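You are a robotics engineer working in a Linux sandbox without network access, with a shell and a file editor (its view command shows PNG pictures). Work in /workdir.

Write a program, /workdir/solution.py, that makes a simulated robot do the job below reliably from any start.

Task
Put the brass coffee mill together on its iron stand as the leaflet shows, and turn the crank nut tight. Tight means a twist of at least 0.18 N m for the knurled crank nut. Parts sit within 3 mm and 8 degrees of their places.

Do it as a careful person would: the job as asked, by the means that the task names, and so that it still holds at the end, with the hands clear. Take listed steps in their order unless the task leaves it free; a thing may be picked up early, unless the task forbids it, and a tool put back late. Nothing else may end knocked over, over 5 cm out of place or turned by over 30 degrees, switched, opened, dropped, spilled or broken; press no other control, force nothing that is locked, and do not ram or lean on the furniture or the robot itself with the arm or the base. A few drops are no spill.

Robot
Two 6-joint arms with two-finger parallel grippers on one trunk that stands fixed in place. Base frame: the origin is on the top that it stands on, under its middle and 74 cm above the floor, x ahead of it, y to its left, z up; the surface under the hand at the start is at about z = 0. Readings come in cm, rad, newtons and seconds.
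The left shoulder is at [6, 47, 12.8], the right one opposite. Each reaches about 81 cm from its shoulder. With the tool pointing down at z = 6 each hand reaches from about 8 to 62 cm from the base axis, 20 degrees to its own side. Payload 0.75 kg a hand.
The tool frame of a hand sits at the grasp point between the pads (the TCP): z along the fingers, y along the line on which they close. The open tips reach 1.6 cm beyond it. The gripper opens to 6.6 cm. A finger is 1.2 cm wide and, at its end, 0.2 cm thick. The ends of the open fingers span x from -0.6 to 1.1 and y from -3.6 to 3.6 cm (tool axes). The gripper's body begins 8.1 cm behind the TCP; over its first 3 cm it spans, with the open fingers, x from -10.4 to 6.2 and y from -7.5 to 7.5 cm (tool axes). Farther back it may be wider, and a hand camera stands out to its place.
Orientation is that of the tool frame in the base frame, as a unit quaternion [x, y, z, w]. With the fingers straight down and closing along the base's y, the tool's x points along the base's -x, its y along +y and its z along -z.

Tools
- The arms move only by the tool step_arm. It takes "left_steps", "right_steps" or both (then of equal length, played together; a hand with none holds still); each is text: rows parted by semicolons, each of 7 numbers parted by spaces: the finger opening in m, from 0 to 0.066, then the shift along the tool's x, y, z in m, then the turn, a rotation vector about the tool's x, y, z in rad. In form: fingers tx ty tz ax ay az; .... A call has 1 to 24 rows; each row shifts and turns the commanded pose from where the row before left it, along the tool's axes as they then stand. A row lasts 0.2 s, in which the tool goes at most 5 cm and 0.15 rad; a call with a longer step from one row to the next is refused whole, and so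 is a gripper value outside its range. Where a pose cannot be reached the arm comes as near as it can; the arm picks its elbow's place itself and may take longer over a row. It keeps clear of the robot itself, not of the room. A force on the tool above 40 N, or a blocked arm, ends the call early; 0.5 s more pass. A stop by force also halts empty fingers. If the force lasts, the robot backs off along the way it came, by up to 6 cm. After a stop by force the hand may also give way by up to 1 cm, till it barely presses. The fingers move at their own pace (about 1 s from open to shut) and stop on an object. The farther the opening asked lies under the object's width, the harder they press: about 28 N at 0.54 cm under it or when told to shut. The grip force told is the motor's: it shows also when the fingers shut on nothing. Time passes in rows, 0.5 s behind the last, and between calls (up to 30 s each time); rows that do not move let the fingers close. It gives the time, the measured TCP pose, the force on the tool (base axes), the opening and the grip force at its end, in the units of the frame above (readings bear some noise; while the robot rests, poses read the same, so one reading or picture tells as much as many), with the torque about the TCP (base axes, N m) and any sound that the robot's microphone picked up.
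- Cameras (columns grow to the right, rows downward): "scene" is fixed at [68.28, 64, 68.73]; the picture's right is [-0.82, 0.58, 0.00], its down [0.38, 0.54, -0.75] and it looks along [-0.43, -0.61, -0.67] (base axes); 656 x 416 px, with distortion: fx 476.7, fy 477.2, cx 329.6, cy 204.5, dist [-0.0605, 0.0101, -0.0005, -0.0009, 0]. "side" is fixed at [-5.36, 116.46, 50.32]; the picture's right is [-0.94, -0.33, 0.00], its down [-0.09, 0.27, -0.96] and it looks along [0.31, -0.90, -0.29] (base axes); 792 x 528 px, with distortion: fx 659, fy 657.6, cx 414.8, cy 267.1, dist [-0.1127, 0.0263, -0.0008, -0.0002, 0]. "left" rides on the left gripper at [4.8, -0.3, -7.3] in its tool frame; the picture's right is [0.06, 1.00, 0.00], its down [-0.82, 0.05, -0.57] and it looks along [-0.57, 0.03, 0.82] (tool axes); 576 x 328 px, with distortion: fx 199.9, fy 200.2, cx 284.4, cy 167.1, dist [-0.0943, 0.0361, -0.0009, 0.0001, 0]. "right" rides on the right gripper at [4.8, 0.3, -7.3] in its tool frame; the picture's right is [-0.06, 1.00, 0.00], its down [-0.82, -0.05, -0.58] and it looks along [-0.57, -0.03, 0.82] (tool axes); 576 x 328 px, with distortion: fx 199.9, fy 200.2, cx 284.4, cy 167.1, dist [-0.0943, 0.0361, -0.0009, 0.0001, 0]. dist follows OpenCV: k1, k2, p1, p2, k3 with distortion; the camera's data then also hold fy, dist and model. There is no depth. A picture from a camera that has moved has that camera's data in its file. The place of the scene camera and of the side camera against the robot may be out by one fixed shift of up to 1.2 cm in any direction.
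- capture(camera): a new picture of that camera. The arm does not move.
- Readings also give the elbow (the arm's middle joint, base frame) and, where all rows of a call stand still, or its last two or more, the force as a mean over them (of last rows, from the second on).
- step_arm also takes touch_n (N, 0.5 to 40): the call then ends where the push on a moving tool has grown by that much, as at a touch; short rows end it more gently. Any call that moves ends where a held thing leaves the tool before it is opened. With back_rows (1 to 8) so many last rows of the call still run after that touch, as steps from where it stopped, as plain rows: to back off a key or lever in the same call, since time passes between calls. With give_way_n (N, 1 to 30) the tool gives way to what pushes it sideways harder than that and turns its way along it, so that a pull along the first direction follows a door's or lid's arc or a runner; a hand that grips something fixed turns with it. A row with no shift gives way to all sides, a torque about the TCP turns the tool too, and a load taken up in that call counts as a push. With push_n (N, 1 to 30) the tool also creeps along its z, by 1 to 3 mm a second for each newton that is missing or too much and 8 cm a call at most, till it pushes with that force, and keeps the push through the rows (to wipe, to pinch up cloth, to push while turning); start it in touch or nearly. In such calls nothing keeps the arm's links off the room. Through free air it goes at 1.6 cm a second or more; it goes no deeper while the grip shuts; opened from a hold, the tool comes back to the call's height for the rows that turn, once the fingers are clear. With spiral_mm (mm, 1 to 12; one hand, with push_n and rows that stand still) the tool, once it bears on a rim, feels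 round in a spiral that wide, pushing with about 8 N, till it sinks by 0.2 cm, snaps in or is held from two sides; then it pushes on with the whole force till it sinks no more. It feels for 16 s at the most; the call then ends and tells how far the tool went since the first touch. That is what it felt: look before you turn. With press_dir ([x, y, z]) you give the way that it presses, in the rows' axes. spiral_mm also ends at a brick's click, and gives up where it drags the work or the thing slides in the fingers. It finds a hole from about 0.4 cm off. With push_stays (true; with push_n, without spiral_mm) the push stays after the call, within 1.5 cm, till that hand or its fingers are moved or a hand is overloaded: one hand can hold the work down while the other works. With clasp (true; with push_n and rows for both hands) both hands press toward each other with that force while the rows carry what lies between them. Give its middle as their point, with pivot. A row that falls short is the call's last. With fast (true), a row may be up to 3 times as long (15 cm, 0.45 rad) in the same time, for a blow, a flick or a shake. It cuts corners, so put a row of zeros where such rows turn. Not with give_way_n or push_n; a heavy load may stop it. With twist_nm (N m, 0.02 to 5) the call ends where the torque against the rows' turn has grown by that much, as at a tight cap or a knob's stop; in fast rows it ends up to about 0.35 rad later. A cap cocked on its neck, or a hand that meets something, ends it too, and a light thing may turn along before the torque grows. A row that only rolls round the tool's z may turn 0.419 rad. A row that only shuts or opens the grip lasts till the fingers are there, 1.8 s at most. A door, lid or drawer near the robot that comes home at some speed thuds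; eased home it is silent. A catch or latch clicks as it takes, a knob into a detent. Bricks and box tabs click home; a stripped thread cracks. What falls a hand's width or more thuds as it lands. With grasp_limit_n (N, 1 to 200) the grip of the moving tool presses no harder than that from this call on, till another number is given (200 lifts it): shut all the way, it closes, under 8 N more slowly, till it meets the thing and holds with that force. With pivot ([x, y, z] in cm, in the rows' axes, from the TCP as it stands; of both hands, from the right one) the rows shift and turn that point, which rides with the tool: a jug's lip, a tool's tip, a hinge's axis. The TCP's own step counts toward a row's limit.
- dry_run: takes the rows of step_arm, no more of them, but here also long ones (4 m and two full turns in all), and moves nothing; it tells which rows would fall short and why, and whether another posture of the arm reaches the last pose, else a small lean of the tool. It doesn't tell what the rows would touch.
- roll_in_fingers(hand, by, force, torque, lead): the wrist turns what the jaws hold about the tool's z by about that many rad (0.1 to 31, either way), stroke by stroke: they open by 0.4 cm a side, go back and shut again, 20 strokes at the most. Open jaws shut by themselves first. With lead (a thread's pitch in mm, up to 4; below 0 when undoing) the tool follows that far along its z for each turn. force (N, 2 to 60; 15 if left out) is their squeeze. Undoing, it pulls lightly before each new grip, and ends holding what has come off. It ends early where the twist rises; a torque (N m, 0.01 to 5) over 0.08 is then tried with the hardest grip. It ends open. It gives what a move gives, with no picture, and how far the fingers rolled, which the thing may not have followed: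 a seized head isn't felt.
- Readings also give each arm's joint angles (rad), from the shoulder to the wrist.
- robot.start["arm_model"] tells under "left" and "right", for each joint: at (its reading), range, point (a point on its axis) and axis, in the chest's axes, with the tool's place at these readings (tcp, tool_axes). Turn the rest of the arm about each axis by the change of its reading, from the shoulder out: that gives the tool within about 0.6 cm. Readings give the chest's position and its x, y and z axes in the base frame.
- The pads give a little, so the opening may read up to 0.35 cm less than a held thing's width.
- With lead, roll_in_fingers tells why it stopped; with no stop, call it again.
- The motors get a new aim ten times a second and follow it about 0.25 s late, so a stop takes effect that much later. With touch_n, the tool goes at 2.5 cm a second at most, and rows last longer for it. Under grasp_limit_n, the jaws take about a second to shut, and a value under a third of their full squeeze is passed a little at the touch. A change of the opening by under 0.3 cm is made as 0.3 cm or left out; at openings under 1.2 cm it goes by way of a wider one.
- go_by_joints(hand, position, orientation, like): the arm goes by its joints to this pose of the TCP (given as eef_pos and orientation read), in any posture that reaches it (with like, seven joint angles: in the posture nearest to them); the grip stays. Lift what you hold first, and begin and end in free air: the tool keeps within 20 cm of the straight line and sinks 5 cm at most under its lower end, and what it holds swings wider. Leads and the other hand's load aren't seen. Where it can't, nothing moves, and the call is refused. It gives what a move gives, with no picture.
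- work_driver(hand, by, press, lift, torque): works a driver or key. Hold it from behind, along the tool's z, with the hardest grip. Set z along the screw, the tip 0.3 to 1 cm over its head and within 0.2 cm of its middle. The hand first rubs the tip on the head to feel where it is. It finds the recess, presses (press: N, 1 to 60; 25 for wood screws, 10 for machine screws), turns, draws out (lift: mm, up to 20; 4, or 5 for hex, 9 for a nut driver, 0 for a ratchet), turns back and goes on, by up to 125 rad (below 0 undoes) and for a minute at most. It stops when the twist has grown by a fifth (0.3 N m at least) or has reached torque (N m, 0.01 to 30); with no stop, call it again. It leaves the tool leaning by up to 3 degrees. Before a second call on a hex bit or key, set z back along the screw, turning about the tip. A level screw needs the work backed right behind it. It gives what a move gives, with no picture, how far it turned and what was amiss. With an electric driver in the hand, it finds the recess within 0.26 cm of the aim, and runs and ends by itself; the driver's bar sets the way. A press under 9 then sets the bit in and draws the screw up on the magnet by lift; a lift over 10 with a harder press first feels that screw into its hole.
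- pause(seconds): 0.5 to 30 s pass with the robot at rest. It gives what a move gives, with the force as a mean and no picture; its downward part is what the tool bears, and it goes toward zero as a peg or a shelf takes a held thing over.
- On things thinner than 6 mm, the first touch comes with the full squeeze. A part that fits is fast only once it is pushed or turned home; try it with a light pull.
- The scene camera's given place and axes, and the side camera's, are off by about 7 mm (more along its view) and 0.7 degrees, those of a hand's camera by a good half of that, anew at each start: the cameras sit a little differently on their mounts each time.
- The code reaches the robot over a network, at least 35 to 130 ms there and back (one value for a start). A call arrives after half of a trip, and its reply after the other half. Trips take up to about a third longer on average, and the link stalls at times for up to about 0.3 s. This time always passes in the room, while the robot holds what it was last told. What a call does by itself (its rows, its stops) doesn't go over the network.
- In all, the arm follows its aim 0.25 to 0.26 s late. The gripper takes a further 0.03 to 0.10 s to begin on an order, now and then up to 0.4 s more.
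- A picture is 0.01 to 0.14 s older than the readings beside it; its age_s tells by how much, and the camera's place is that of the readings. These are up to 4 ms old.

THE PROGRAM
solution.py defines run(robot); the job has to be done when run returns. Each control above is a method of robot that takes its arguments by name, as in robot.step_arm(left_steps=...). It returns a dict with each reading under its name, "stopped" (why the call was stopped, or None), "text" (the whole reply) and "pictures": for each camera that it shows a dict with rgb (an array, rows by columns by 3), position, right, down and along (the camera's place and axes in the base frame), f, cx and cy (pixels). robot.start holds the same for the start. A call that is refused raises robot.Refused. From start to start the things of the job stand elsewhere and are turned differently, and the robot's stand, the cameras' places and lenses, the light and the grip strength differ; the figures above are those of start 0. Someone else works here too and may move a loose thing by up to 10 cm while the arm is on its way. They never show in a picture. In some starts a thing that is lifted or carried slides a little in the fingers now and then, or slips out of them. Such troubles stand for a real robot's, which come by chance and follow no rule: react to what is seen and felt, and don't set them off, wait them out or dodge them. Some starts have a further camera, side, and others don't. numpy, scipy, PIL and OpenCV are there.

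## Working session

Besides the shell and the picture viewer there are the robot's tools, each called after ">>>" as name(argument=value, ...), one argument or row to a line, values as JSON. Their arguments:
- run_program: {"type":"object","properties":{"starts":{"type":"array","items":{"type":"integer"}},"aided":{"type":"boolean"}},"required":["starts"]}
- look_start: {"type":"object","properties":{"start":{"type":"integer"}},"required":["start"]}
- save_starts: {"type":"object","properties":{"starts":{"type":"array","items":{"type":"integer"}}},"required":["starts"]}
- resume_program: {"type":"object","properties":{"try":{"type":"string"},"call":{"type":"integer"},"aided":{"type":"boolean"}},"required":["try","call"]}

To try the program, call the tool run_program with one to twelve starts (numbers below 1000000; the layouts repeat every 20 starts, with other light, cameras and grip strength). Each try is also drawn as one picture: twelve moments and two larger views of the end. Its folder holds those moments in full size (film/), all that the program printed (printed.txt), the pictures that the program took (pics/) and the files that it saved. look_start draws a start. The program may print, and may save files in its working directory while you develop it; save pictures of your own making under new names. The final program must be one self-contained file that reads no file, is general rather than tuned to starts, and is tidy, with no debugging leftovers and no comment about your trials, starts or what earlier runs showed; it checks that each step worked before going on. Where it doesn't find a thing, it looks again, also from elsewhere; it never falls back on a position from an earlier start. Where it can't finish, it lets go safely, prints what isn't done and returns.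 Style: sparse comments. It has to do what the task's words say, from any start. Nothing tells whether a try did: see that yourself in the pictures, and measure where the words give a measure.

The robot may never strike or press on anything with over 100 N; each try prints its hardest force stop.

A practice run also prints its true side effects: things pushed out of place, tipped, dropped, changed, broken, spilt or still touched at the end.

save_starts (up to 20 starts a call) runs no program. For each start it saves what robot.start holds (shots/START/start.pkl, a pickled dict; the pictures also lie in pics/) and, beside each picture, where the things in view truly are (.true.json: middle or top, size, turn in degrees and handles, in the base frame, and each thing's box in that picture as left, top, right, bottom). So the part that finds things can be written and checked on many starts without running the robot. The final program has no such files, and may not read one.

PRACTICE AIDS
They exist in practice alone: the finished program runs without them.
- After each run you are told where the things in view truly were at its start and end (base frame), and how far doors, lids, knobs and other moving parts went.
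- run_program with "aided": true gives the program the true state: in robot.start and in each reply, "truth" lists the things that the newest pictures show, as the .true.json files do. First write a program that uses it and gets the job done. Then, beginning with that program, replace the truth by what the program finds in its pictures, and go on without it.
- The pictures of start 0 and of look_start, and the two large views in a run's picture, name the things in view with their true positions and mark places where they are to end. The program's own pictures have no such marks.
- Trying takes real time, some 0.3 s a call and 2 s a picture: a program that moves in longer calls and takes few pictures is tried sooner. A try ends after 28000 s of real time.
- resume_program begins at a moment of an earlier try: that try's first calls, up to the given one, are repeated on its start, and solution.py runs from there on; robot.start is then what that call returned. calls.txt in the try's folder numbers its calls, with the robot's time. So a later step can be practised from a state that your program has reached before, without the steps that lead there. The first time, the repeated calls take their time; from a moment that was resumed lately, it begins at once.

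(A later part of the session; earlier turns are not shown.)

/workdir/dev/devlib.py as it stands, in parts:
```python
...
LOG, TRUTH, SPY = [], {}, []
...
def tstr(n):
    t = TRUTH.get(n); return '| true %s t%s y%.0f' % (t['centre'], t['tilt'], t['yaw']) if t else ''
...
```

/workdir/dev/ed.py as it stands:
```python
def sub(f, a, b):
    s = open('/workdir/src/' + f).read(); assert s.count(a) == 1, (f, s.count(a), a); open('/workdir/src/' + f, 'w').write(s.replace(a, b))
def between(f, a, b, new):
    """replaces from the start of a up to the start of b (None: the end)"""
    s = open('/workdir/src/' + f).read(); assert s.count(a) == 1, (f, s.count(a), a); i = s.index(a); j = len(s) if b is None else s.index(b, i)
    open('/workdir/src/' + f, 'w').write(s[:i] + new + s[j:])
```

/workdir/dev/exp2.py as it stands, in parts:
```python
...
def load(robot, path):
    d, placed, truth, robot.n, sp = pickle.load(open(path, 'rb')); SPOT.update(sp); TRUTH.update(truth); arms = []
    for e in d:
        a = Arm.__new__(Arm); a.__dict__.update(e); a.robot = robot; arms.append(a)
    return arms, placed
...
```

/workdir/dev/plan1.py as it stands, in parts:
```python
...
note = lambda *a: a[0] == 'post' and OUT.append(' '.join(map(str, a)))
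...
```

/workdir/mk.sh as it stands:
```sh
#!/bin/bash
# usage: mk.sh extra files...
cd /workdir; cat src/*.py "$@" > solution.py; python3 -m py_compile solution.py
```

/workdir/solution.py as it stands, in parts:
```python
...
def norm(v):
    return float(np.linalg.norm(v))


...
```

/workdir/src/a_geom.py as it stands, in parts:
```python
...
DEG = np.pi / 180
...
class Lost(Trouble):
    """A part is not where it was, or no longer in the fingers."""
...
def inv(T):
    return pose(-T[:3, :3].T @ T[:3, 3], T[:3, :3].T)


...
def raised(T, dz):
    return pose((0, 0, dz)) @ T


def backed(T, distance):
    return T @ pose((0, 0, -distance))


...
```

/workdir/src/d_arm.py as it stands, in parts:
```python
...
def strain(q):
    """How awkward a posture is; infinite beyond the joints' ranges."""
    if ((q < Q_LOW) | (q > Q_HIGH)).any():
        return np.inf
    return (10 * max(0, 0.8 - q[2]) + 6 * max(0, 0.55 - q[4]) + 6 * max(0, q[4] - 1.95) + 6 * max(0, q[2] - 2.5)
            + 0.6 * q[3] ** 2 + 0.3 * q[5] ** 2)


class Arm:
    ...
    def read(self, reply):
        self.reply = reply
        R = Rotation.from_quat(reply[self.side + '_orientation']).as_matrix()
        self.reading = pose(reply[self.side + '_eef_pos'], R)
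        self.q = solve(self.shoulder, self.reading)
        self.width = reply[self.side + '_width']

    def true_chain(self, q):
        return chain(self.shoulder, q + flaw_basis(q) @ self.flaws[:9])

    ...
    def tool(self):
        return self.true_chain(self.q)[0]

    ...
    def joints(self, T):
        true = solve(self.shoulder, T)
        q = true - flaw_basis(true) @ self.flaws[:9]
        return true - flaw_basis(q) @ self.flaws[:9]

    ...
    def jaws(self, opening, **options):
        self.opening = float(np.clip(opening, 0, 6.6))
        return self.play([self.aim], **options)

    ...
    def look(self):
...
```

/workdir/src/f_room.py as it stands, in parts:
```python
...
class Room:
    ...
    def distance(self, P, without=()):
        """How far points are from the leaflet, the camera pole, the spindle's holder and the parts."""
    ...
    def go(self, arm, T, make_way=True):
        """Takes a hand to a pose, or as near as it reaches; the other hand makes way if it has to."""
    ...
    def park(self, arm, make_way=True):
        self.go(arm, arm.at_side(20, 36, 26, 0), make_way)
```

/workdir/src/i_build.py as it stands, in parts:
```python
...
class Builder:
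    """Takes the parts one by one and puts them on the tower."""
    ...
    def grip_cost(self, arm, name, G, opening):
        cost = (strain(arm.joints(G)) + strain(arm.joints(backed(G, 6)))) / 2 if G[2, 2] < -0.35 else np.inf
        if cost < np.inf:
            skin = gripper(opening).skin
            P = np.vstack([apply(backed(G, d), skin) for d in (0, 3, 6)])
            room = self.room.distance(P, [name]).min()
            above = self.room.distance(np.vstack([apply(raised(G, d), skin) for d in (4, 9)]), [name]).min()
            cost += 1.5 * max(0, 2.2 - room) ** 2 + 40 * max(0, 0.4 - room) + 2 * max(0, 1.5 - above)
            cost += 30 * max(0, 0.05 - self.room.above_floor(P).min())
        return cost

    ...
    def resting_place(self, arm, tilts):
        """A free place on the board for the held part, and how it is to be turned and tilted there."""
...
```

```bash
cd /workdir && python3 - <<'E'
exec(open('dev/ed.py').read())
sub('i_build.py', '''        cost = (strain(arm.joints(G)) + strain(arm.joints(backed(G, 6)))) / 2 if G[2, 2] < -0.35 else np.inf
        if cost < np.inf:
''', '''        q = arm.joints(G)
        cost = (strain(q) + strain(arm.joints(backed(G, 6)))) / 2 if G[2, 2] < -0.35 else np.inf
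        if cost < np.inf:
            cost += 3 * max(0, 6.5 - self.room.distance(np.linspace(*arm.true_chain(q)[1][2:4], 8)).min())
''')
E
cat > dev/x7.py <<'E'

STOP_AT, MAX_CALLS = 'tighten', 1500
GROUPS = [['cup', 'ring', 'cover'], ['housing', 'barrel', 'crank'], ['spindle', 'bearing', 'nut']]
DROPS = []
_take = Builder.take
def take(s, name):
    if not DROPS:
        c = TRUTH['stand']['centre']; DROPS.append(None)
        DROPS.extend(GROUPS[PICK.get(tuple(np.round(s.room.arms[0].robot.start['left_eef_pos'])), 0)]); note('DROPS', DROPS)
    arm = _take(s, name)
    if name in DROPS and not s.righting:
        DROPS.remove(name)
        s.room.park(arm.other)
        lean = np.arccos(-arm.hold[2, 2]) / DEG
        if name == 'crank':
            T = s.resting_place(arm, [50])
        else:
            T = s.resting_place(arm, [min(lean + 50, 80)])
        s.room.go(arm, raised(T, 4) @ inv(arm.hold))
        place = arm.tool[:3, 3]
        arm.part = None; arm.jaws(6.6); arm.robot.pause(seconds=2); arm.look()
        note('DROPPED', name, tstr(name))
        raise Lost(name, place, True)
    return arm
Builder.take = take
E
python3 - <<'E'
import pickle, numpy as np
pick = {}
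for k, g in zip((6, 11, 12, 13, 15, 16), (0, 1, 2, 0, 1, 2)):
    s = pickle.load(open('/workdir/shots/%d/start.pkl' % k, 'rb')); pick[tuple(np.round(s['left_eef_pos']).tolist())] = g
print(pick); open('/workdir/dev/x7.py', 'a').write('PICK = %r\n' % pick)
E
./mk.sh dev/devlib.py dev/x7.py; timeout 500 python3 dev/plan2.py 2 cup ring barrel 2>&1 | tail -20;  python3 dev/plan1.py 0 3 6
```

```text
{(40.0, 34.0, 25.0): 0, (27.0, 32.0, 34.0): 1, (31.0, 16.0, 23.0): 1, (34.0, 10.0, 23.0): 0, (34.0, 9.0, 23.0): 2}
cup 90 16 [ 34. -29.] | R lean 90/15 c10.5 tilt 90 lean 0 cost 13.8 | L lean 45/47 c0.8 tilt 0 lean 45 cost 2.9 | R lean 20/20 c0.0 PLACE cpu 3
cup 90 5 [35. -9.] | R lean 70/36 c12.4 tilt 10 lean 60 cost 3.7 | R lean 20/20 c0.0 PLACE cpu 2
cup 90 0 [36. 22.] | L lean 55/38 c1.1 tilt 0 lean 55 cost 2.9 | R lean 20/20 c0.0 PLACE cpu 2
cup 180 3 [39.  5.] | L lean 135/45 c23.3 tilt 90 lean 45 cost 14.0 | L lean 40/52 c0.4 tilt 0 lean 40 cost 2.5 | R lean 20/20 c0.0 PLACE cpu 4
cup 180 9 [36.  7.] | L lean 125/55 c24.8 tilt 90 lean 35 cost 13.1 | L lean 60/30 c2.1 tilt 0 lean 60 cost 2.9 | R lean 20/20 c0.0 PLACE cpu 3
cup 180 8 [ 37. -23.] | R lean 130/50 c22.1 tilt 90 lean 40 cost 14.7 | L lean 60/41 c4.2 tilt 15 lean 45 cost 5.4 | R lean 20/20 c0.0 PLACE cpu 3
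ring 90 5 [39. -9.] | R lean 50/42 c3.1 tilt 0 lean 50 cost 2.3 | L lean 32/32 c0.2 PLACE cpu 2
ring 90 2 [38.  6.] | R lean 75/21 c8.8 tilt 20 lean 55 cost 3.9 | R lean 32/32 c0.3 PLACE cpu 2
ring 90 15 [ 28. -15.] | R lean 55/35 c2.9 tilt 0 lean 55 cost 2.2 | R lean 32/32 c0.2 PLACE cpu 2
ring 180 8 [42. -4.] | L lean 145/35 c46.0 tilt 90 lean 55 cost 12.4 | L lean 45/45 c2.5 tilt 0 lean 45 cost 1.0 | R lean 32/32 c0.3 PLACE cpu 4
ring 180 17 [ 32. -22.] | R lean 130/50 c20.8 tilt 90 lean 40 cost 13.1 | L lean 40/52 c1.0 tilt 0 lean 40 cost 2.1 | R lean 32/32 c0.8 PLACE cpu 4
ring 180 12 [36. 12.] | R lean 120/60 c25.7 tilt 90 lean 30 cost 13.7 | R lean 55/38 c3.8 tilt 5 lean 50 cost 3.7 | L lean 32/32 c1.2 PLACE cpu 4
barrel 90 1 [24. 19.] | L lean 40/50 c0.3 tilt 0 lean 40 cost 1.5 | L lean 25/25 c0.0 PLACE cpu 2
barrel 90 0 [25. 27.] | L lean 45/45 c0.2 tilt 0 lean 45 cost 2.0 | L lean 25/25 c0.0 PLACE cpu 2
barrel 90 7 [ 37. -34.] | R lean 45/47 c0.7 tilt 0 lean 45 cost 1.7 | R lean 25/25 c0.0 PLACE cpu 2
barrel 180 8 [ 39. -19.] | R lean 125/55 c20.7 tilt 90 lean 35 cost 12.1 | L lean 45/47 c0.9 tilt 0 lean 45 cost 2.0 | R lean 25/25 c0.0 PLACE cpu 3
barrel 180 13 [ 25. -23.] | R lean 120/60 c18.7 tilt 90 lean 30 cost 12.0 | L lean 40/52 c0.8 tilt 0 lean 40 cost 1.6 | R lean 25/25 c0.0 PLACE cpu 3
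barrel 180 18 [40. 12.] | L lean 125/55 c20.3 tilt 90 lean 35 cost 13.2 | R lean 50/40 c1.1 tilt 0 lean 50 cost 2.5 | R lean 25/25 c0.0 PLACE cpu 4
0 post right 12 0.4 -1.1 turn 90 cost 8.0 135@20,17 -136@20,17 135@20,17 -136@20,17 rows 486 cpu 5
3 post right 0 -0.1 -2.1 turn 90 cost 4.2 130@20,17 -133@20,17 130@20,17 -133@20,17 rows 445 cpu 5
6 post right 0 0.4 -2.1 turn 75 cost 5.3 125@20,17 -126@20,17 125@20,17 -126@20,17 rows 449 cpu 5
```

```bash
cd /workdir && python3 - <<'E'
import pickle, numpy as np, re
pick = {}
for k, g in zip((6, 11, 12, 13, 15, 16), (0, 1, 2, 0, 1, 2)):
    s = pickle.load(open('/workdir/shots/%d/start.pkl' % k, 'rb')); pick[tuple(np.round(s['left_eef_pos']).tolist() + np.round(s['right_eef_pos']).tolist())] = g
print(pick)
t = open('/workdir/dev/x7.py').read()
t = re.sub(r'PICK = .*\n', 'PICK = %r\n' % pick, t)
t = t.replace("PICK.get(tuple(np.round(s.room.arms[0].robot.start['left_eef_pos'])), 0)", "PICK[min(PICK, key=lambda k: norm(np.array(k) - np.r_[SPY[0].start['left_eef_pos'], SPY[0].start['right_eef_pos']]))]")
open('/workdir/dev/x7.py', 'w').write(t)
E
./mk.sh dev/devlib.py dev/x7.py; tail -28 solution.py; rm -rf dev/src_033; cp -r src dev/src_033
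```

```text
{(40.0, 34.0, 25.0, 34.0, -8.0, 23.0): 0, (27.0, 32.0, 34.0, 39.0, -47.0, 20.0): 1, (31.0, 16.0, 23.0, 31.0, -16.0, 23.0): 2, (34.0, 10.0, 23.0, 36.0, -21.0, 23.0): 0, (31.0, 16.0, 23.0, 33.0, -13.0, 23.0): 1, (34.0, 9.0, 23.0, 35.0, -22.0, 23.0): 2}
        pickle.dump(LOG, open('log.pkl', 'wb')); pickle.dump(MOVES, open('moves.pkl', 'wb'))
        print('END calls %d pics %d cpu %.0f' % (spy.n, spy.pics, time.process_time()), ' '.join('%s%s' % (n[:3], TRUTH[n]['centre']) for n in TRUTH if n in ('stand', 'cover', 'nut')))

STOP_AT, MAX_CALLS = 'tighten', 1500
GROUPS = [['cup', 'ring', 'cover'], ['housing', 'barrel', 'crank'], ['spindle', 'bearing', 'nut']]
DROPS = []
_take = Builder.take
def take(s, name):
    if not DROPS:
        c = TRUTH['stand']['centre']; DROPS.append(None)
        DROPS.extend(GROUPS[PICK[min(PICK, key=lambda k: norm(np.array(k) - np.r_[SPY[0].start['left_eef_pos'], SPY[0].start['right_eef_pos']]))]]); note('DROPS', DROPS)
    arm = _take(s, name)
    if name in DROPS and not s.righting:
        DROPS.remove(name)
        s.room.park(arm.other)
        lean = np.arccos(-arm.hold[2, 2]) / DEG
        if name == 'crank':
            T = s.resting_place(arm, [50])
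        else:
            T = s.resting_place(arm, [min(lean + 50, 80)])
        s.room.go(arm, raised(T, 4) @ inv(arm.hold))
        place = arm.tool[:3, 3]
        arm.part = None; arm.jaws(6.6); arm.robot.pause(seconds=2); arm.look()
        note('DROPPED', name, tstr(name))
        raise Lost(name, place, True)
    return arm
Builder.take = take
PICK = {(40.0, 34.0, 25.0, 34.0, -8.0, 23.0): 0, (27.0, 32.0, 34.0, 39.0, -47.0, 20.0): 1, (31.0, 16.0, 23.0, 31.0, -16.0, 23.0): 2, (34.0, 10.0, 23.0, 36.0, -21.0, 23.0): 0, (31.0, 16.0, 23.0, 33.0, -13.0, 23.0): 1, (34.0, 9.0, 23.0, 35.0, -22.0, 23.0): 2}
```

>>> run_program(
  starts=[6,11,12,13,15,16],
  aided=true,
)

```text
start 6: the program ran to its end; ended at 970 s after 791 calls; force stops 0; side effects: none; picture: runs/033_start6/film.png
truly, at the start (base frame, cm): iron mill stand middle [22.7, -0.7, 3.0], turned 93.0 degrees; brass grounds cup middle [15.9, 12.2, 3.6], turned -114.0 degrees; brass burr housing middle [19.0, 20.0, 2.5], turned -90.0 degrees; steel burr spindle middle [34.0, -16.0, 8.4], turned -90.0 degrees; steel ring burr middle [10.0, -5.3, 1.8], turned -30.0 degrees; engraved hopper barrel middle [35.2, 6.5, 4.7], turned 168.0 degrees; spoked spindle bearing middle [38.0, 28.3, 2.1], turned -28.0 degrees; domed mill cover middle [22.7, -24.4, 2.1], turned -179.0 degrees; brass mill crank middle [36.6, -3.3, 2.9], turned -176.0 degrees; knurled crank nut middle [25.5, -12.4, 2.1], turned 8.0 degrees; coffee mill leaflet middle [52.8, -3.0, 13.3], turned -90.0 degrees; white prep board middle [27.0, -3.0, 1.3], turned -90.0 degrees; olive soap middle [34.0, -46.0, 1.4], turned -90.0 degrees; oblong dish middle [26.0, -46.0, 1.0], turned -90.0 degrees
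truly, at the end (base frame, cm): iron mill stand middle [22.7, -0.7, 3.0], turned 93.0 degrees; brass grounds cup middle [22.7, -0.6, 5.0], turned 154.0 degrees; brass burr housing middle [22.8, -0.6, 7.9], turned -105.0 degrees; steel burr spindle middle [22.9, -0.5, 13.7], turned -36.0 degrees; steel ring burr middle [22.8, -0.5, 9.4], turned -127.0 degrees; engraved hopper barrel middle [22.9, -0.4, 12.7], turned 174.0 degrees; spoked spindle bearing middle [22.9, -0.5, 17.0], turned -138.0 degrees; domed mill cover middle [22.9, -0.4, 17.5], turned 61.0 degrees; brass mill crank middle [25.1, 2.6, 19.9], turned 54.0 degrees; knurled crank nut middle [23.0, -0.4, 21.1], turned 19.0 degrees; white prep board middle [27.0, -3.0, 1.3], turned -90.0 degrees; coffee mill leaflet middle [52.8, -3.0, 13.3], turned -90.0 degrees
, 76, 81], [61, 53, 56]] 
[667] CHECKPOINT crank t 853 cpu 140
[673] square 55 [30 30 31 31 32 33 35 40 45 51 54 55 52 48 42 36 33 31] | true [22.9, -0.6, 13.7] t1 y-34
[673] grip crank left lean 15/15 cost 0.4 [-1.01  0.91  0.8   0.15  1.28 -0.9 ]
[675] sight crank [-0.07  0.09  0.39] tilt 0 score 0.79 like 0.00
[677] sight crank [-0.01 -0.04 -0.02] tilt 0 score 0.81 like 0.00
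[679] grasp miss [-0.01 -0.04  0.03]
[682] held crank 2.04 [ 0.   -0.04  0.14] tilt 1 score 0.75 | true [36.1, -3.0, 5.9] t1 y-175
[687] gauge crank spindle [-2.    3.77  2.57] t1.9 true [-2.05  3.68  2.72] t2/1 [[72, 43, 72], [66, 29, 45]] 
[690] gauge crank spindle [-0.13 -0.06  1.88] t0.7 true [-0.09 -0.03  1.98] t4/1 [[80, 0, 70], [66, 27, 48]] 
[694] gauge crank spindle [0.16 0.19 0.68] t0.7 true [0.23 0.17 0.86] t4/1 [[80, 0, 67], [66, 29, 57]] 
[701] gauge crank spindle [0.19 0.09 0.72] t0.2 true [0.23 0.06 0.89] t4/1 [[77, 0, 69], [67, 26, 56]] 
[715] lowered to 18.59 of 18.80
[717] gauge crank spindle [0.11 0.04 0.13] t1.9 true [0.04 0.01 0.14] t4/1 [[77, 0, 71], [68, 19, 67]] 
[722] gauge crank spindle [0.14 0.06 0.61] t1.2 true [0.06 0.06 0.6 ] t3/1 [[77, 0, 71], [67, 21, 63]] 
[734] lowered to 17.52 of 17.60
[736] gauge crank spindle [ 0.01 -0.01 -0.92] t1.3 true [ 0.07 -0.04 -0.92] t3/1 [[74, 52, 67], [66, 17, 58]] 
[740] gauge crank spindle [-0.   -0.04 -0.05] t6.6 true [ 0.    0.03 -0.18] t6/1 [[76, 61, 74], [68, 23, 64]] 
[740] CHECKPOINT nut t 921 cpu 145
[740] grip nut right lean 10/10 cost 0.0 [ 1.07  0.22  1.99 -0.02  0.75  0.05]
[743] sight nut [ 0.14  0.11 -0.21] tilt 0 score 0.81 like 0.41
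[745] sight nut [0.03 0.05 0.01] tilt 0 score 0.81 like 0.41
[748] grasp miss [-0.03 -0.08  0.05]
[751] held nut 2.49 [ 0.11 -0.08 -0.04] tilt 0 score 0.65 | true [25.6, -12.6, 5.9] t0 y8
[754] gauge nut crank [-2.3  -3.9   2.65] t1.4 true [-2.36 -4.09  2.68] t0/6 [[66, 80, 57], [64, 74, 60]] 
[757] gauge nut crank [ 0.3  -0.05  1.89] t0.8 true [ 0.34 -0.07  1.99] t1/6 [[57, 58, 59], [65, 71, 62]] 
[760] gauge nut crank [-0.    0.09  0.78] t0.9 true [0.05 0.02 0.89] t2/6 [[57, 60, 59], [64, 70, 57]] 
[785] lowered to 19.08 of 19.00
[787] gauge nut crank [-0.07 -0.09 -0.15] t3.1 true [-0.01 -0.06 -0.14] t2/7 [[62, 68, 61], [66, 68, 68]] 
[791] gauge nut crank [-0.02 -0.08  0.13] t3.4 true [-0.01 -0.13  0.19] t1/7 [[62, 74, 71], [65, 74, 75]] 
[791] CHECKPOINT tighten t 969 cpu 147
END calls 791 pics 188 cpu 147 sta[22.7, -0.7, 3.0] cov[22.9, -0.4, 17.5] nut[23.0, -0.4, 21.1]

start 11: the program ran to its end; ended at 942 s after 799 calls; force stops 0; side effects: none; picture: runs/033_start11/film.png
truly, at the start (base frame, cm): iron mill stand middle [17.3, 2.3, 3.0], turned 12.0 degrees; brass grounds cup middle [14.0, 15.0, 3.6], turned -90.0 degrees; brass burr housing middle [14.0, 25.0, 2.5], turned -90.0 degrees; steel burr spindle middle [29.0, -11.0, 8.4], turned -90.0 degrees; steel ring burr middle [5.5, 10.2, 1.9], turned -29.0 degrees; engraved hopper barrel middle [21.7, 17.0, 4.7], turned 36.0 degrees; spoked spindle bearing middle [24.2, 33.0, 2.2], turned -16.0 degrees; domed mill cover middle [37.8, -24.5, 1.8], turned -64.0 degrees; brass mill crank middle [20.1, -10.0, 2.9], turned 3.0 degrees; knurled crank nut middle [31.6, 7.7, 2.1], turned 16.0 degrees; checked napkin middle [47.3, -40.9, 2.9], its own corners [[49.7, -41.9, 0.1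], [45.4, -53.5, 0.1], [51.9, -43.1, 0.8], [46.5, -27.6, 0.1]], 17% lying open; olive soap middle [29.0, -41.0, 1.4], turned -90.0 degrees; oblong dish middle [21.0, -41.0, 1.0], turned -90.0 degrees; coffee mill leaflet middle [47.8, 2.0, 13.3], turned -90.0 degrees
truly, at the end (base frame, cm): iron mill stand middle [17.3, 2.3, 3.0], turned 13.0 degrees; brass grounds cup middle [17.4, 2.3, 5.0], turned -71.0 degrees; brass burr housing middle [17.4, 2.2, 7.9], turned -163.0 degrees; steel burr spindle middle [17.6, 2.1, 13.7], turned -101.0 degrees; engraved hopper barrel middle [17.6, 2.2, 12.7], turned 108.0 degrees; spoked spindle bearing middle [17.6, 2.1, 17.0], turned -169.0 degrees; domed mill cover middle [17.7, 2.1, 17.4], turned -12.0 degrees; brass mill crank middle [21.3, 1.4, 19.9], turned -11.0 degrees; knurled crank nut middle [17.7, 2.1, 21.1], turned 14.0 degrees; white prep board middle [22.0, 2.0, 1.3], turned -90.0 degrees; coffee mill leaflet middle [47.8, 2.0, 13.3], turned -90.0 degrees; oblong dish middle [21.0, -41.0, 1.0], turned -90.0 degrees; olive soap middle [29.0, -41.0, 1.4], turned -90.0 degrees

[674] set down crank tilt 5 lean 51 cost 3.7 [25.   22.    2.29] [ 1.17  1.05  0.74  0.59  0.64 -0.88]
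[688] released | true [25.6, 21.9, 2.9] t0 y-2
[688] CHECKPOINT crank t 828 cpu 146
[697] verdict crank 252:t3,y18(0.77) | true [25.6, 21.9, 2.9] t0 y-2
[697] grip crank left lean 15/12 cost 0.5 [-1.12 -0.02  2.33  0.26  0.74 -1.25]
[700] sight crank [-0.06  0.11  0.01] tilt 2 score 0.79 like 0.39
[702] sight crank [-0.02  0.01 -0.04] tilt 2 score 0.77 like 0.37
[706] grasp miss [-0.04  0.07  0.06]
[709] held crank 2.02 [-0.11 -0.14  0.05] tilt 1 score 0.75 | true [25.6, 21.8, 6.8] t0 y-1
[713] gauge crank spindle [-1.32  3.76  1.95] t0.6 true [-1.23  3.78  1.86] t1/1 [[64, 31, 71], [59, 25, 61]] 
[716] gauge crank spindle [-0.05  0.09  1.98] t0.5 true [0.02 0.03 1.87] t1/1 [[63, 37, 64], [59, 26, 62]] 
[720] gauge crank spindle [ 0.16 -0.08  0.47] t0.6 true [ 0.09 -0.06  0.33] t1/1 [[64, 38, 69], [57, 21, 58]] 
[727] lowered to 18.68 of 18.80
[729] gauge crank spindle [-0.   -0.07  0.12] t2.1 true [ 0.04 -0.09  0.12] t2/1 [[65, 34, 77], [57, 18, 49]] 
[733] gauge crank spindle [ 0.03 -0.06  0.7 ] t0.7 true [ 0.16 -0.06  0.55] t1/1 [[62, 30, 73], [59, 19, 55]] 
[746] lowered to 17.55 of 17.60
[748] gauge crank spindle [-0.01 -0.02 -0.96] t2.9 true [ 0.06 -0.09 -1.  ] t2/1 [[62, 33, 67], [60, 17, 45]] 
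[752] gauge crank spindle [-0.08 -0.03 -0.04] t7.4 true [-0.05  0.01 -0.12] t7/1 [[67, 43, 66], [60, 23, 47]] 
[752] CHECKPOINT nut t 901 cpu 155
[752] grip nut left lean 10/10 cost 0.0 [-0.98  0.43  1.67 -0.07  0.88  0.39]
[754] sight nut [ 0.11 -0.18 -0.27] tilt 0 score 0.68 like 0.28
[757] sight nut [ 0.08 -0.04  0.01] tilt 1 score 0.70 like 0.30
[761] grasp miss [ 0.07 -0.03  0.07]
[764] held nut 2.5 [ 0.14  0.06 -0.11] tilt 1 score 0.66 | true [31.5, 8.1, 5.5] t1 y16
[767] gauge nut crank [-1.42  3.8   2.88] t1.9 true [-1.41  4.04  2.87] t0/7 [[70, 0, 65], [57, 46, 49]] 
[770] gauge nut crank [-0.09  0.26  1.91] t1.2 true [-0.07  0.32  1.97] t2/7 [[61, 62, 63], [58, 47, 42]] 
[774] gauge nut crank [-0.   -0.19  0.99] t0.4 true [ 0.01 -0.09  1.07] t2/7 [[61, 58, 62], [57, 46, 41]] 
[793] lowered to 19.10 of 19.00
[795] gauge nut crank [-0.11 -0.01 -0.14] t2.3 true [-0.11  0.04 -0.11] t1/7 [[67, 58, 65], [57, 46, 39]] 
[799] gauge nut crank [-0.09  0.03  0.18] t5.3 true [-0.11  0.08  0.2 ] t1/7 [[65, 69, 75], [58, 46, 43]] 
[799] CHECKPOINT tighten t 941 cpu 157
END calls 799 pics 208 cpu 157 sta[17.3, 2.3, 3.0] cov[17.7, 2.1, 17.4] nut[17.7, 2.1, 21.1]

start 12: the program ran to its end; ended at 754 s after 688 calls; force stops 0; side effects: none; picture: runs/033_start12/film.png
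truly, at the start (base frame, cm): iron mill stand middle [24.0, -3.0, 3.0], turned -90.0 degrees; brass grounds cup middle [12.4, 11.3, 3.6], turned -123.0 degrees; brass burr housing middle [19.0, 20.0, 2.5], turned -90.0 degrees; steel burr spindle middle [34.0, -16.0, 8.4], turned -90.0 degrees; steel ring burr middle [13.8, -8.9, 2.4], turned 26.0 degrees; engraved hopper barrel middle [27.9, 12.3, 4.7], turned 109.0 degrees; spoked spindle bearing middle [36.1, 19.6, 2.6], turned 92.0 degrees; domed mill cover middle [23.4, -14.7, 2.1], turned 97.0 degrees; brass mill crank middle [29.4, -25.3, 2.9], turned 67.0 degrees; knurled crank nut middle [35.9, -23.2, 2.1], turned 154.0 degrees; white prep board middle [27.0, -3.0, 1.3], turned -90.0 degrees; coffee mill leaflet middle [52.8, -3.0, 13.3], turned -90.0 degrees; olive soap middle [34.0, -46.0, 1.4], turned -90.0 degrees; oblong dish middle [26.0, -46.0, 1.0], turned -90.0 degrees; checked napkin middle [52.3, -45.9, 2.9], its own corners [[54.6, -46.9, 0.1], [50.4, -58.5, 0.1], [56.9, -48.1, 0.8], [51.5, -32.6, 0.1]], 17% lying open
truly, at the end (base frame, cm): iron mill stand middle [24.0, -3.0, 3.0], turned -90.0 degrees; brass grounds cup middle [24.1, -3.0, 5.0], turned -99.0 degrees; brass burr housing middle [24.1, -3.0, 7.9], turned -115.0 degrees; steel burr spindle middle [24.3, -2.9, 13.7], turned -126.0 degrees; steel ring burr middle [24.2, -2.9, 9.4], turned 48.0 degrees; engraved hopper barrel middle [24.3, -2.9, 12.7], turned 110.0 degrees; spoked spindle bearing middle [24.3, -2.9, 17.0], turned 101.0 degrees; domed mill cover middle [24.3, -2.9, 17.5], turned 114.0 degrees; brass mill crank middle [26.5, 0.1, 19.9], turned 54.0 degrees; knurled crank nut middle [24.3, -2.8, 21.1], turned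 -65.0 degrees; white prep board middle [27.0, -3.0, 1.3], turned -90.0 degrees; coffee mill leaflet middle [52.8, -3.0, 13.3], turned -90.0 degrees; oblong dish middle [26.0, -46.0, 1.0], turned -90.0 degrees; olive soap middle [34.0, -46.0, 1.4], turned -90.0 degrees
of 17.60
[585] gauge crank spindle [ 0.09  0.01 -0.96] t3.0 true [ 0.2   0.06 -1.06] t2/1 [[67, 31, 72], [69, 26, 62]] 
[589] gauge crank spindle [-0.04 -0.03 -0.08] t7.4 true [ 0.18 -0.03 -0.12] t7/1 [[71, 46, 69], [69, 31, 62]] 
[589] CHECKPOINT nut t 621 cpu 75
[589] grip nut right lean 10/10 cost 0.1 [ 0.63  0.2   2.03  0.11  0.77 -0.49]
[591] sight nut [-0.04  0.1  -0.17] tilt 0 score 0.80 like 0.40
[593] sight nut [0.   0.03 0.04] tilt 0 score 0.82 like 0.42
[594] grasp miss [-0.01  0.01  0.01]
[597] held nut 2.49 [ 0.02  0.01 -0.06] tilt 1 score 0.68 | true [35.7, -23.3, 5.9] t0 y154
[598] set down nut tilt 60 lean 50 cost 9.9 [27.71  9.5   2.67] [ 1.46  0.98  0.9  -0.9   1.32 -1.41]
[603] DROPPED nut | true [30.8, 9.1, 2.1] t0 y-46
Setback: the nut has fallen
[603] setback
[603] CHECKPOINT nut t 646 cpu 76
[607] map nut 0.49 t91 e0.5
[609] map nut 0.69 t100 e0.7
[616] verdict nut 104:t3,y115(0.83) 81:t177,y-14(0.68) 62:t177,y-111(0.66) 61:t175,y-67(0.67) 60:t70,y-118(0.67) | true [30.8, 9.1, 2.1] t0 y-46
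[616] grip nut left lean 20/23 cost 0.9 [-1.01  0.26  1.98  0.05  0.47 -0.17]
[619] sight nut [ 0.06 -0.08 -0.12] tilt 1 score 0.81 like 0.41
[621] sight nut [0.   0.03 0.04] tilt 1 score 0.78 like 0.38
[622] grasp miss [ 0.03 -0.    0.12]
[625] held nut 2.49 [ 0.02  0.06 -0.  ] tilt 1 score 0.73 | true [31.0, 9.2, 5.7] t1 y-46
[628] gauge nut crank [-2.13  3.4   2.93] t1.4 true [-2.11  3.51  2.94] t0/7 [[73, 73, 70], [63, 49, 55]] 
[631] gauge nut crank [0.08 0.02 1.84] t0.8 true [0.09 0.1  1.86] t1/7 [[61, 70, 74], [62, 51, 50]] 
[634] gauge nut crank [ 0.12 -0.04  0.48] t0.5 true [0.11 0.   0.48] t2/7 [[63, 67, 71], [62, 47, 57]] 
[646] lowered to 19.46 of 19.00
[648] gauge nut crank [ 0.12 -0.19  0.17] t1.7 true [ 0.11 -0.18  0.19] t1/7 [[61, 70, 70], [63, 52, 55]] 
[650] gauge nut crank [ 0.12 -0.2   0.17] t1.7 true [ 0.11 -0.18  0.19] t1/7 [[60, 69, 71], [64, 50, 55]] 
[654] gauge nut crank [0.18 0.07 0.4 ] t0.4 true [0.1  0.19 0.4 ] t2/7 [[63, 68, 71], [63, 56, 60]] 
[659] gauge nut crank [ 0.13 -0.02  0.43] t0.8 true [0.1  0.08 0.5 ] t2/7 [[64, 70, 71], [63, 55, 56]] 
[682] lowered to 19.17 of 19.00
[684] gauge nut crank [ 0.05 -0.14 -0.17] t2.0 true [-0.02 -0.08 -0.08] t1/6 [[60, 71, 75], [61, 44, 44]] 
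[688] gauge nut crank [ 0.06 -0.1   0.14] t1.3 true [-0.09  0.03  0.21] t1/6 [[60, 69, 83], [61, 56, 55]] 
[688] CHECKPOINT tighten t 753 cpu 98
END calls 688 pics 192 cpu 98 sta[24.0, -3.0, 3.0] cov[24.3, -2.9, 17.5] nut[24.3, -2.8, 21.1]

start 13: the program ran to its end; ended at 1058 s after 935 calls; force stops 0; side effects: none; picture: runs/033_start13/film.png
truly, at the start (base frame, cm): iron mill stand middle [34.0, -8.0, 3.0], turned -90.0 degrees; brass grounds cup middle [34.1, 5.9, 3.6], turned -36.0 degrees; brass burr housing middle [29.0, 15.0, 2.5], turned -90.0 degrees; steel burr spindle middle [44.0, -21.0, 8.4], turned -90.0 degrees; steel ring burr middle [20.6, -11.8, 1.9], turned 29.0 degrees; engraved hopper barrel middle [42.8, 6.5, 4.7], turned 178.0 degrees; spoked spindle bearing middle [47.3, 18.4, 2.6], turned -123.0 degrees; domed mill cover middle [31.2, -21.0, 2.1], turned -16.0 degrees; brass mill crank middle [42.6, -28.1, 2.9], turned -55.0 degrees; knurled crank nut middle [46.1, -0.9, 2.1], turned 168.0 degrees; white prep board middle [37.0, -8.0, 1.3], turned -90.0 degrees; coffee mill leaflet middle [62.8, -8.0, 13.3], turned -90.0 degrees; oblong dish middle [36.0, -51.0, 1.0], turned -90.0 degrees; olive soap middle [44.0, -51.0, 1.4], turned -90.0 degrees
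truly, at the end (base frame, cm): iron mill stand middle [34.0, -8.0, 3.0], turned -90.0 degrees; brass grounds cup middle [34.0, -8.0, 5.0], turned -110.0 degrees; brass burr housing middle [34.1, -8.0, 7.9], turned -110.0 degrees; steel burr spindle middle [34.1, -8.0, 13.6], turned -72.0 degrees; steel ring burr middle [34.1, -8.1, 9.4], turned -113.0 degrees; engraved hopper barrel middle [34.1, -8.1, 12.7], turned -159.0 degrees; spoked spindle bearing middle [34.1, -8.0, 17.0], turned 168.0 degrees; domed mill cover middle [34.1, -8.0, 17.4], turned 110.0 degrees; brass mill crank middle [30.6, -9.2, 19.9], turned -162.0 degrees; knurled crank nut middle [34.0, -8.0, 21.1], turned 121.0 degrees; white prep board middle [37.0, -8.0, 1.3], turned -90.0 degrees; coffee mill leaflet middle [62.8, -8.0, 13.3], turned -90.0 degrees
9, -6.3, -3.1]
[835] gauge cover bearing [ 0.05  0.01 -0.14] t4.0 true [ 0.04 -0.05 -0.05] t0/0 [[68, 63, 75], [68, 54, 57]] 
[835] CHECKPOINT crank t 970 cpu 151
[841] square 20 [31 37 43 47 48 46 41 34 29 25 22 21 20 20 20 21 24 27] | true [34.1, -8.1, 13.6] t0 y-72
[841] grip crank right lean 25/25 cost 6.5 [ 0.35  0.45  1.69  0.44  1.24 -1.98]
[843] sight crank [0.12 0.04 0.23] tilt 0 score 0.69 like 0.00
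[845] sight crank [ 0.03 -0.11  0.07] tilt 0 score 0.80 like 0.00
[847] grasp miss [-0.   -0.08  0.  ]
[850] held crank 2.02 [-0.05  0.2   0.01] tilt 1 score 0.75 | true [42.6, -28.1, 6.6] t0 y-54
[854] gauge crank spindle [-1.9  -3.33  2.7 ] t4.7 true [-1.78 -3.49  2.7 ] t4/0 [[67, 36, 72], [69, 27, 79]] 
[857] gauge crank spindle [ 0.18 -0.19  1.92] t1.4 true [ 0.27 -0.25  1.99] t1/0 [[74, 0, 72], [68, 27, 75]] 
[860] gauge crank spindle [0.05 0.16 0.93] t1.0 true [0.08 0.04 1.  ] t1/0 [[71, 0, 73], [69, 26, 68]] 
[870] lowered to 18.85 of 18.80
[872] gauge crank spindle [0.04 0.02 0.46] t3.5 true [ 0.08 -0.17  0.49] t4/0 [[71, 0, 72], [70, 23, 66]] 
[877] gauge crank spindle [-0.06 -0.13  0.52] t0.4 true [ 0.07 -0.28  0.53] t1/0 [[69, 0, 72], [69, 21, 64]] 
[885] lowered to 17.51 of 17.60
[887] gauge crank spindle [ 0.06 -0.01 -0.96] t1.4 true [ 0.17 -0.16 -0.92] t2/0 [[66, 35, 70], [71, 25, 71]] 
[891] gauge crank spindle [ 0.04 -0.01 -0.08] t5.1 true [ 0.01 -0.16 -0.27] t6/1 [[68, 30, 46], [69, 24, 65]] 
[891] CHECKPOINT nut t 1019 cpu 154
[891] grip nut right lean 30/30 cost 1.9 [ 0.7   0.9   0.88  0.48  1.18 -1.12]
[893] sight nut [-0.3   0.23 -0.29] tilt 1 score 0.79 like 0.39
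[895] sight nut [0.02 0.17 0.07] tilt 1 score 0.80 like 0.40
[898] grasp miss [ 0.09  0.03 -0.01]
[901] held nut 2.32 [ 0.05  0.05 -0.07] tilt 2 score 0.72 | true [45.9, -1.0, 5.2] t1 y167
[905] gauge nut crank [-2.47 -3.75  2.58] t4.1 true [-2.46 -3.75  2.55] t6/6 [[64, 67, 61], [64, 58, 58]] 
[908] gauge nut crank [-0.04 -0.06  1.97] t0.4 true [ 0.   -0.09  1.94] t1/6 [[50, 56, 68], [64, 57, 58]] 
[911] gauge nut crank [0.08 0.12 0.82] t0.5 true [0.1  0.01 0.77] t2/6 [[49, 59, 65], [63, 56, 66]] 
[929] lowered to 19.18 of 19.00
[931] gauge nut crank [ 0.13  0.12 -0.19] t1.7 true [ 0.09 -0.03 -0.11] t0/6 [[48, 60, 63], [63, 59, 64]] 
[935] gauge nut crank [0.06 0.04 0.14] t2.2 true [-0.05  0.06  0.17] t0/6 [[52, 55, 79], [65, 60, 72]] 
[935] CHECKPOINT tighten t 1058 cpu 156
END calls 935 pics 236 cpu 156 sta[34.0, -8.0, 3.0] cov[34.1, -8.0, 17.4] nut[34.0, -8.0, 21.1]

start 15: the program ran to its end; ended at 963 s after 739 calls; force stops 0; side effects: none; picture: runs/033_start15/film.png
truly, at the start (base frame, cm): iron mill stand middle [34.5, -5.3, 3.0], turned -165.0 degrees; brass grounds cup middle [36.4, 29.8, 3.6], turned 0.0 degrees; brass burr housing middle [29.0, 25.0, 2.5], turned -90.0 degrees; steel burr spindle middle [44.0, -11.0, 8.4], turned -90.0 degrees; steel ring burr middle [20.1, -3.2, 1.8], turned -153.0 degrees; engraved hopper barrel middle [37.1, 21.9, 4.7], turned -176.0 degrees; spoked spindle bearing middle [46.2, 26.4, 2.6], turned 45.0 degrees; domed mill cover middle [33.4, -21.3, 2.1], turned -55.0 degrees; brass mill crank middle [50.1, -19.0, 2.9], turned 94.0 degrees; knurled crank nut middle [35.5, 12.1, 2.1], turned -24.0 degrees; white prep board middle [37.0, 2.0, 1.3], turned -90.0 degrees; coffee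 mill leaflet middle [63.3, 6.4, 13.3], turned -90.0 degrees; oblong dish middle [36.0, -41.0, 1.0], turned -90.0 degrees; olive soap middle [44.0, -41.0, 1.4], turned -90.0 degrees
truly, at the end (base frame, cm): iron mill stand middle [34.5, -5.3, 3.0], turned -165.0 degrees; brass grounds cup middle [34.6, -5.3, 5.0], turned -9.0 degrees; brass burr housing middle [34.7, -5.3, 7.9], turned -12.0 degrees; steel burr spindle middle [34.9, -5.2, 13.7], turned -71.0 degrees; steel ring burr middle [34.8, -5.2, 9.4], turned -158.0 degrees; engraved hopper barrel middle [34.8, -5.1, 12.7], turned 142.0 degrees; spoked spindle bearing middle [34.9, -5.1, 17.1], turned 35.0 degrees; domed mill cover middle [35.0, -5.1, 17.6], turned -51.0 degrees; brass mill crank middle [38.5, -3.9, 19.9], turned 19.0 degrees; knurled crank nut middle [35.0, -5.1, 21.1], turned -12.0 degrees; white prep board middle [37.0, 2.0, 1.3], turned -90.0 degrees; coffee mill leaflet middle [63.3, 6.4, 13.3], turned -90.0 degrees; oblong dish middle [36.0, -41.0, 1.0], turned -90.0 degrees; olive soap middle [44.0, -41.0, 1.4], turned -90.0 degrees
0.02 -0.02  0.01]
[632] held crank 1.88 [ 0.07  0.02 -0.15] tilt 89 score 0.56 | true [23.9, -21.3, 5.2] t89 y56
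[633] set down crank tilt 0 lean 45 cost 2.3 [28.  22.   2.2] [-0.59  0.55  1.67 -0.25  1.66 -0.3 ]
[645] released | true [27.5, 22.0, 2.9] t0 y75
[645] CHECKPOINT crank t 858 cpu 167
[652] verdict crank 276:t0,y-63(0.79) 20:t99,y-10(0.41) | true [27.5, 22.0, 2.9] t0 y75
[652] grip crank right lean 35/35 cost 1.3 [ 1.24  0.93  0.85  0.09  0.77 -0.12]
[655] sight crank [ 0.02 -0.16  0.23] tilt 1 score 0.81 like 0.41
[657] sight crank [-0.01 -0.02  0.07] tilt 1 score 0.83 like 0.43
[661] grasp miss [-0.08 -0.07 -0.03]
[664] held crank 2.02 [0.05 0.04 0.03] tilt 1 score 0.77 | true [27.6, 21.8, 5.4] t1 y75
[668] gauge crank spindle [-2.93 -3.83  3.08] t0.8 true [-2.83 -3.56  2.99] t1/1 [[72, 30, 78], [68, 34, 77]] 
[671] gauge crank spindle [0.09 0.09 2.  ] t0.8 true [0.17 0.12 1.99] t1/1 [[65, 49, 78], [70, 34, 78]] 
[675] gauge crank spindle [0.02 0.06 0.77] t0.7 true [0.23 0.02 0.69] t1/1 [[72, 37, 78], [68, 38, 80]] 
[683] lowered to 18.86 of 18.80
[685] gauge crank spindle [0.09 0.09 0.35] t2.2 true [0.3 0.1 0.4] t2/1 [[73, 32, 78], [69, 34, 76]] 
[690] lowered to 17.49 of 17.60
[692] gauge crank spindle [ 0.04 -0.   -0.96] t3.6 true [ 0.18 -0.04 -0.93] t4/1 [[70, 26, 76], [70, 26, 73]] 
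[696] gauge crank spindle [ 0.05  0.01 -0.15] t7.7 true [ 0.22 -0.03 -0.11] t7/2 [[72, 19, 73], [69, 32, 69]] 
[696] CHECKPOINT nut t 922 cpu 174
[696] grip nut right lean 30/30 cost 1.5 [ 1.16  0.91  0.85 -0.24  0.94  0.53]
[699] sight nut [ 0.08 -0.   -0.08] tilt 0 score 0.86 like 0.46
[701] sight nut [0.   0.01 0.07] tilt 0 score 0.82 like 0.42
[703] grasp miss [ 0.04 -0.07 -0.04]
[706] held nut 2.3 [ 0.05 -0.01 -0.  ] tilt 1 score 0.69 | true [35.6, 12.0, 5.0] t1 y-25
[710] gauge nut crank [-3.27 -3.83  2.91] t0.9 true [-3.33 -3.88  2.93] t1/7 [[72, 0, 60], [67, 72, 61]] 
[713] gauge nut crank [ 0.   -0.08  2.03] t1.1 true [-0.06 -0.08  2.15] t1/7 [[51, 62, 65], [67, 73, 61]] 
[717] gauge nut crank [ 0.03 -0.01  0.73] t1.1 true [-0.03  0.    0.76] t1/7 [[54, 61, 64], [68, 71, 66]] 
[733] lowered to 19.11 of 19.00
[735] gauge nut crank [-0.05 -0.03 -0.2 ] t2.9 true [-0.04 -0.08 -0.13] t2/8 [[59, 66, 65], [67, 71, 71]] 
[739] gauge nut crank [-0.   -0.07  0.11] t2.5 true [-0.11 -0.06  0.16] t2/7 [[57, 69, 77], [67, 69, 76]] 
[739] CHECKPOINT tighten t 963 cpu 176
END calls 739 pics 208 cpu 176 sta[34.5, -5.3, 3.0] cov[35.0, -5.1, 17.6] nut[35.0, -5.1, 21.1]

start 16: the program ran to its end; ended at 767 s after 690 calls; force stops 0; side effects: none; picture: runs/033_start16/film.png
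truly, at the start (base frame, cm): iron mill stand middle [21.3, -6.2, 3.0], turned -10.0 degrees; brass grounds cup middle [15.4, 6.5, 3.6], turned -40.0 degrees; brass burr housing middle [20.9, 18.9, 2.5], turned 5.0 degrees; steel burr spindle middle [34.0, -21.0, 8.4], turned -90.0 degrees; steel ring burr middle [19.0, -21.0, 2.4], turned -90.0 degrees; engraved hopper barrel middle [34.2, -4.2, 4.7], turned -69.0 degrees; spoked spindle bearing middle [32.3, 21.3, 2.6], turned -78.0 degrees; domed mill cover middle [43.1, -33.4, 1.7], turned 76.0 degrees; brass mill crank middle [24.6, -23.0, 2.9], turned -96.0 degrees; knurled crank nut middle [30.7, 7.7, 2.1], turned 88.0 degrees; coffee mill leaflet middle [52.8, -8.0, 13.3], turned -90.0 degrees; white prep board middle [27.0, -8.0, 1.3], turned -90.0 degrees; olive soap middle [34.0, -51.0, 1.4], turned -90.0 degrees; oblong dish middle [26.0, -51.0, 1.0], turned -90.0 degrees; checked napkin middle [52.3, -50.9, 2.9], its own corners [[54.7, -51.9, 0.1], [50.4, -63.5, 0.1], [56.9, -53.1, 0.8], [51.5, -37.6, 0.1]], 17% lying open
truly, at the end (base frame, cm): iron mill stand middle [21.3, -6.2, 3.0], turned -10.0 degrees; brass grounds cup middle [21.4, -6.1, 5.0], turned -49.0 degrees; brass burr housing middle [21.4, -6.0, 7.9], turned -19.0 degrees; steel burr spindle middle [21.4, -6.0, 13.6], turned 150.0 degrees; steel ring burr middle [21.4, -6.1, 9.4], turned -27.0 degrees; engraved hopper barrel middle [21.4, -6.1, 12.7], turned -66.0 degrees; spoked spindle bearing middle [21.5, -6.1, 17.0], turned -44.0 degrees; domed mill cover middle [21.4, -6.1, 17.5], turned 101.0 degrees; brass mill crank middle [19.6, -9.3, 19.9], turned -120.0 degrees; knurled crank nut middle [21.4, -6.1, 21.1], turned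 -88.0 degrees; white prep board middle [27.0, -8.0, 1.3], turned -90.0 degrees; coffee mill leaflet middle [52.8, -8.0, 13.3], turned -90.0 degrees
1, 73], [69, 33, 69]] 
[594] CHECKPOINT nut t 621 cpu 89
[594] grip nut left lean 20/20 cost 0.7 [-1.    0.31  1.88 -0.04  0.59 -0.03]
[597] sight nut [-0.07  0.13 -0.25] tilt 0 score 0.79 like 0.39
[599] sight nut [ 0.09 -0.04 -0.11] tilt 0 score 0.79 like 0.39
[601] grasp miss [ 0.08  0.01 -0.06]
[604] held nut 2.44 [-0.15  0.01  0.12] tilt 1 score 0.67 | true [30.8, 7.8, 5.7] t0 y89
[605] set down nut tilt 70 lean 50 cost 10.2 [21.5   8.5   2.65] [-0.92  0.78  1.26 -0.61  1.77 -0.66]
[609] DROPPED nut | true [20.8, 3.7, 2.4] t90 y-91
Setback: the nut has fallen
[609] setback
[609] CHECKPOINT nut t 644 cpu 90
[611] map nut 0.33 e10.3
[613] map nut 0.58 t86 e0.6
[619] verdict nut 89:t89,y-0(0.64) 69:t90,y179(0.62) 57:t61,y24(0.78) 49:t98,y177(0.57) 38:t129,y-35(0.65) | true [20.8, 3.7, 2.4] t90 y-91
[619] grip nut left lean 45/44 cost 4.5 [-0.96  0.78  1.24 -0.66  1.62 -0.83]
[622] sight nut [-0.16 -0.17 -0.04] tilt 91 score 0.79 like 0.39
[624] sight nut [0.01 0.06 0.01] tilt 90 score 0.78 like 0.38
[626] grasp miss [-0.07 -0.07  0.05]
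[629] held nut 2.32 [-0.09  0.07 -0.05] tilt 91 score 0.63 | true [20.8, 3.6, 6.2] t90 y-91
[630] set down nut tilt 5 lean 41 cost 2.4 [33.5  -3.5   2.18] [-0.92  0.57  1.58 -0.91  0.56  1.33]
[643] released | true [33.3, -4.3, 2.1] t0 y-115
[643] CHECKPOINT nut t 704 cpu 106
[650] verdict nut 107:t2,y-108(0.83) 75:t177,y-58(0.63) 64:t176,y-62(0.62) 56:t103,y-46(0.62) 54:t97,y-48(0.57) | true [33.3, -4.3, 2.1] t0 y-115
[650] grip nut right lean 10/12 cost 0.0 [ 1.03  0.53  1.51 -0.1   0.92  0.35]
[653] sight nut [ 0.09  0.08 -0.09] tilt 1 score 0.83 like 0.43
[655] sight nut [0.01 0.01 0.02] tilt 0 score 0.78 like 0.38
[656] grasp miss [ 0.07 -0.01  0.01]
[659] held nut 2.32 [-0.02  0.02 -0.03] tilt 1 score 0.65 | true [33.3, -4.5, 5.4] t0 y-115
[663] gauge nut crank [-1.51 -4.05  2.97] t0.8 true [-1.59 -4.1   3.06] t1/6 [[57, 69, 66], [65, 69, 53]] 
[666] gauge nut crank [-0.08  0.    2.12] t0.1 true [-0.09 -0.09  2.12] t1/6 [[57, 60, 64], [65, 67, 58]] 
[669] gauge nut crank [0.03 0.19 0.63] t0.1 true [0.01 0.11 0.63] t1/6 [[56, 65, 65], [64, 66, 61]] 
[684] lowered to 19.13 of 19.00
[686] gauge nut crank [ 0.1   0.17 -0.18] t1.2 true [ 0.1   0.09 -0.25] t1/5 [[57, 69, 66], [68, 67, 56]] 
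[690] gauge nut crank [0.03 0.09 0.14] t3.4 true [0.   0.02 0.13] t1/6 [[59, 61, 77], [67, 67, 70]] 
[690] CHECKPOINT tighten t 766 cpu 118
END calls 690 pics 201 cpu 118 sta[21.3, -6.2, 3.0] cov[21.4, -6.1, 17.5] nut[21.4, -6.1, 21.1]
```

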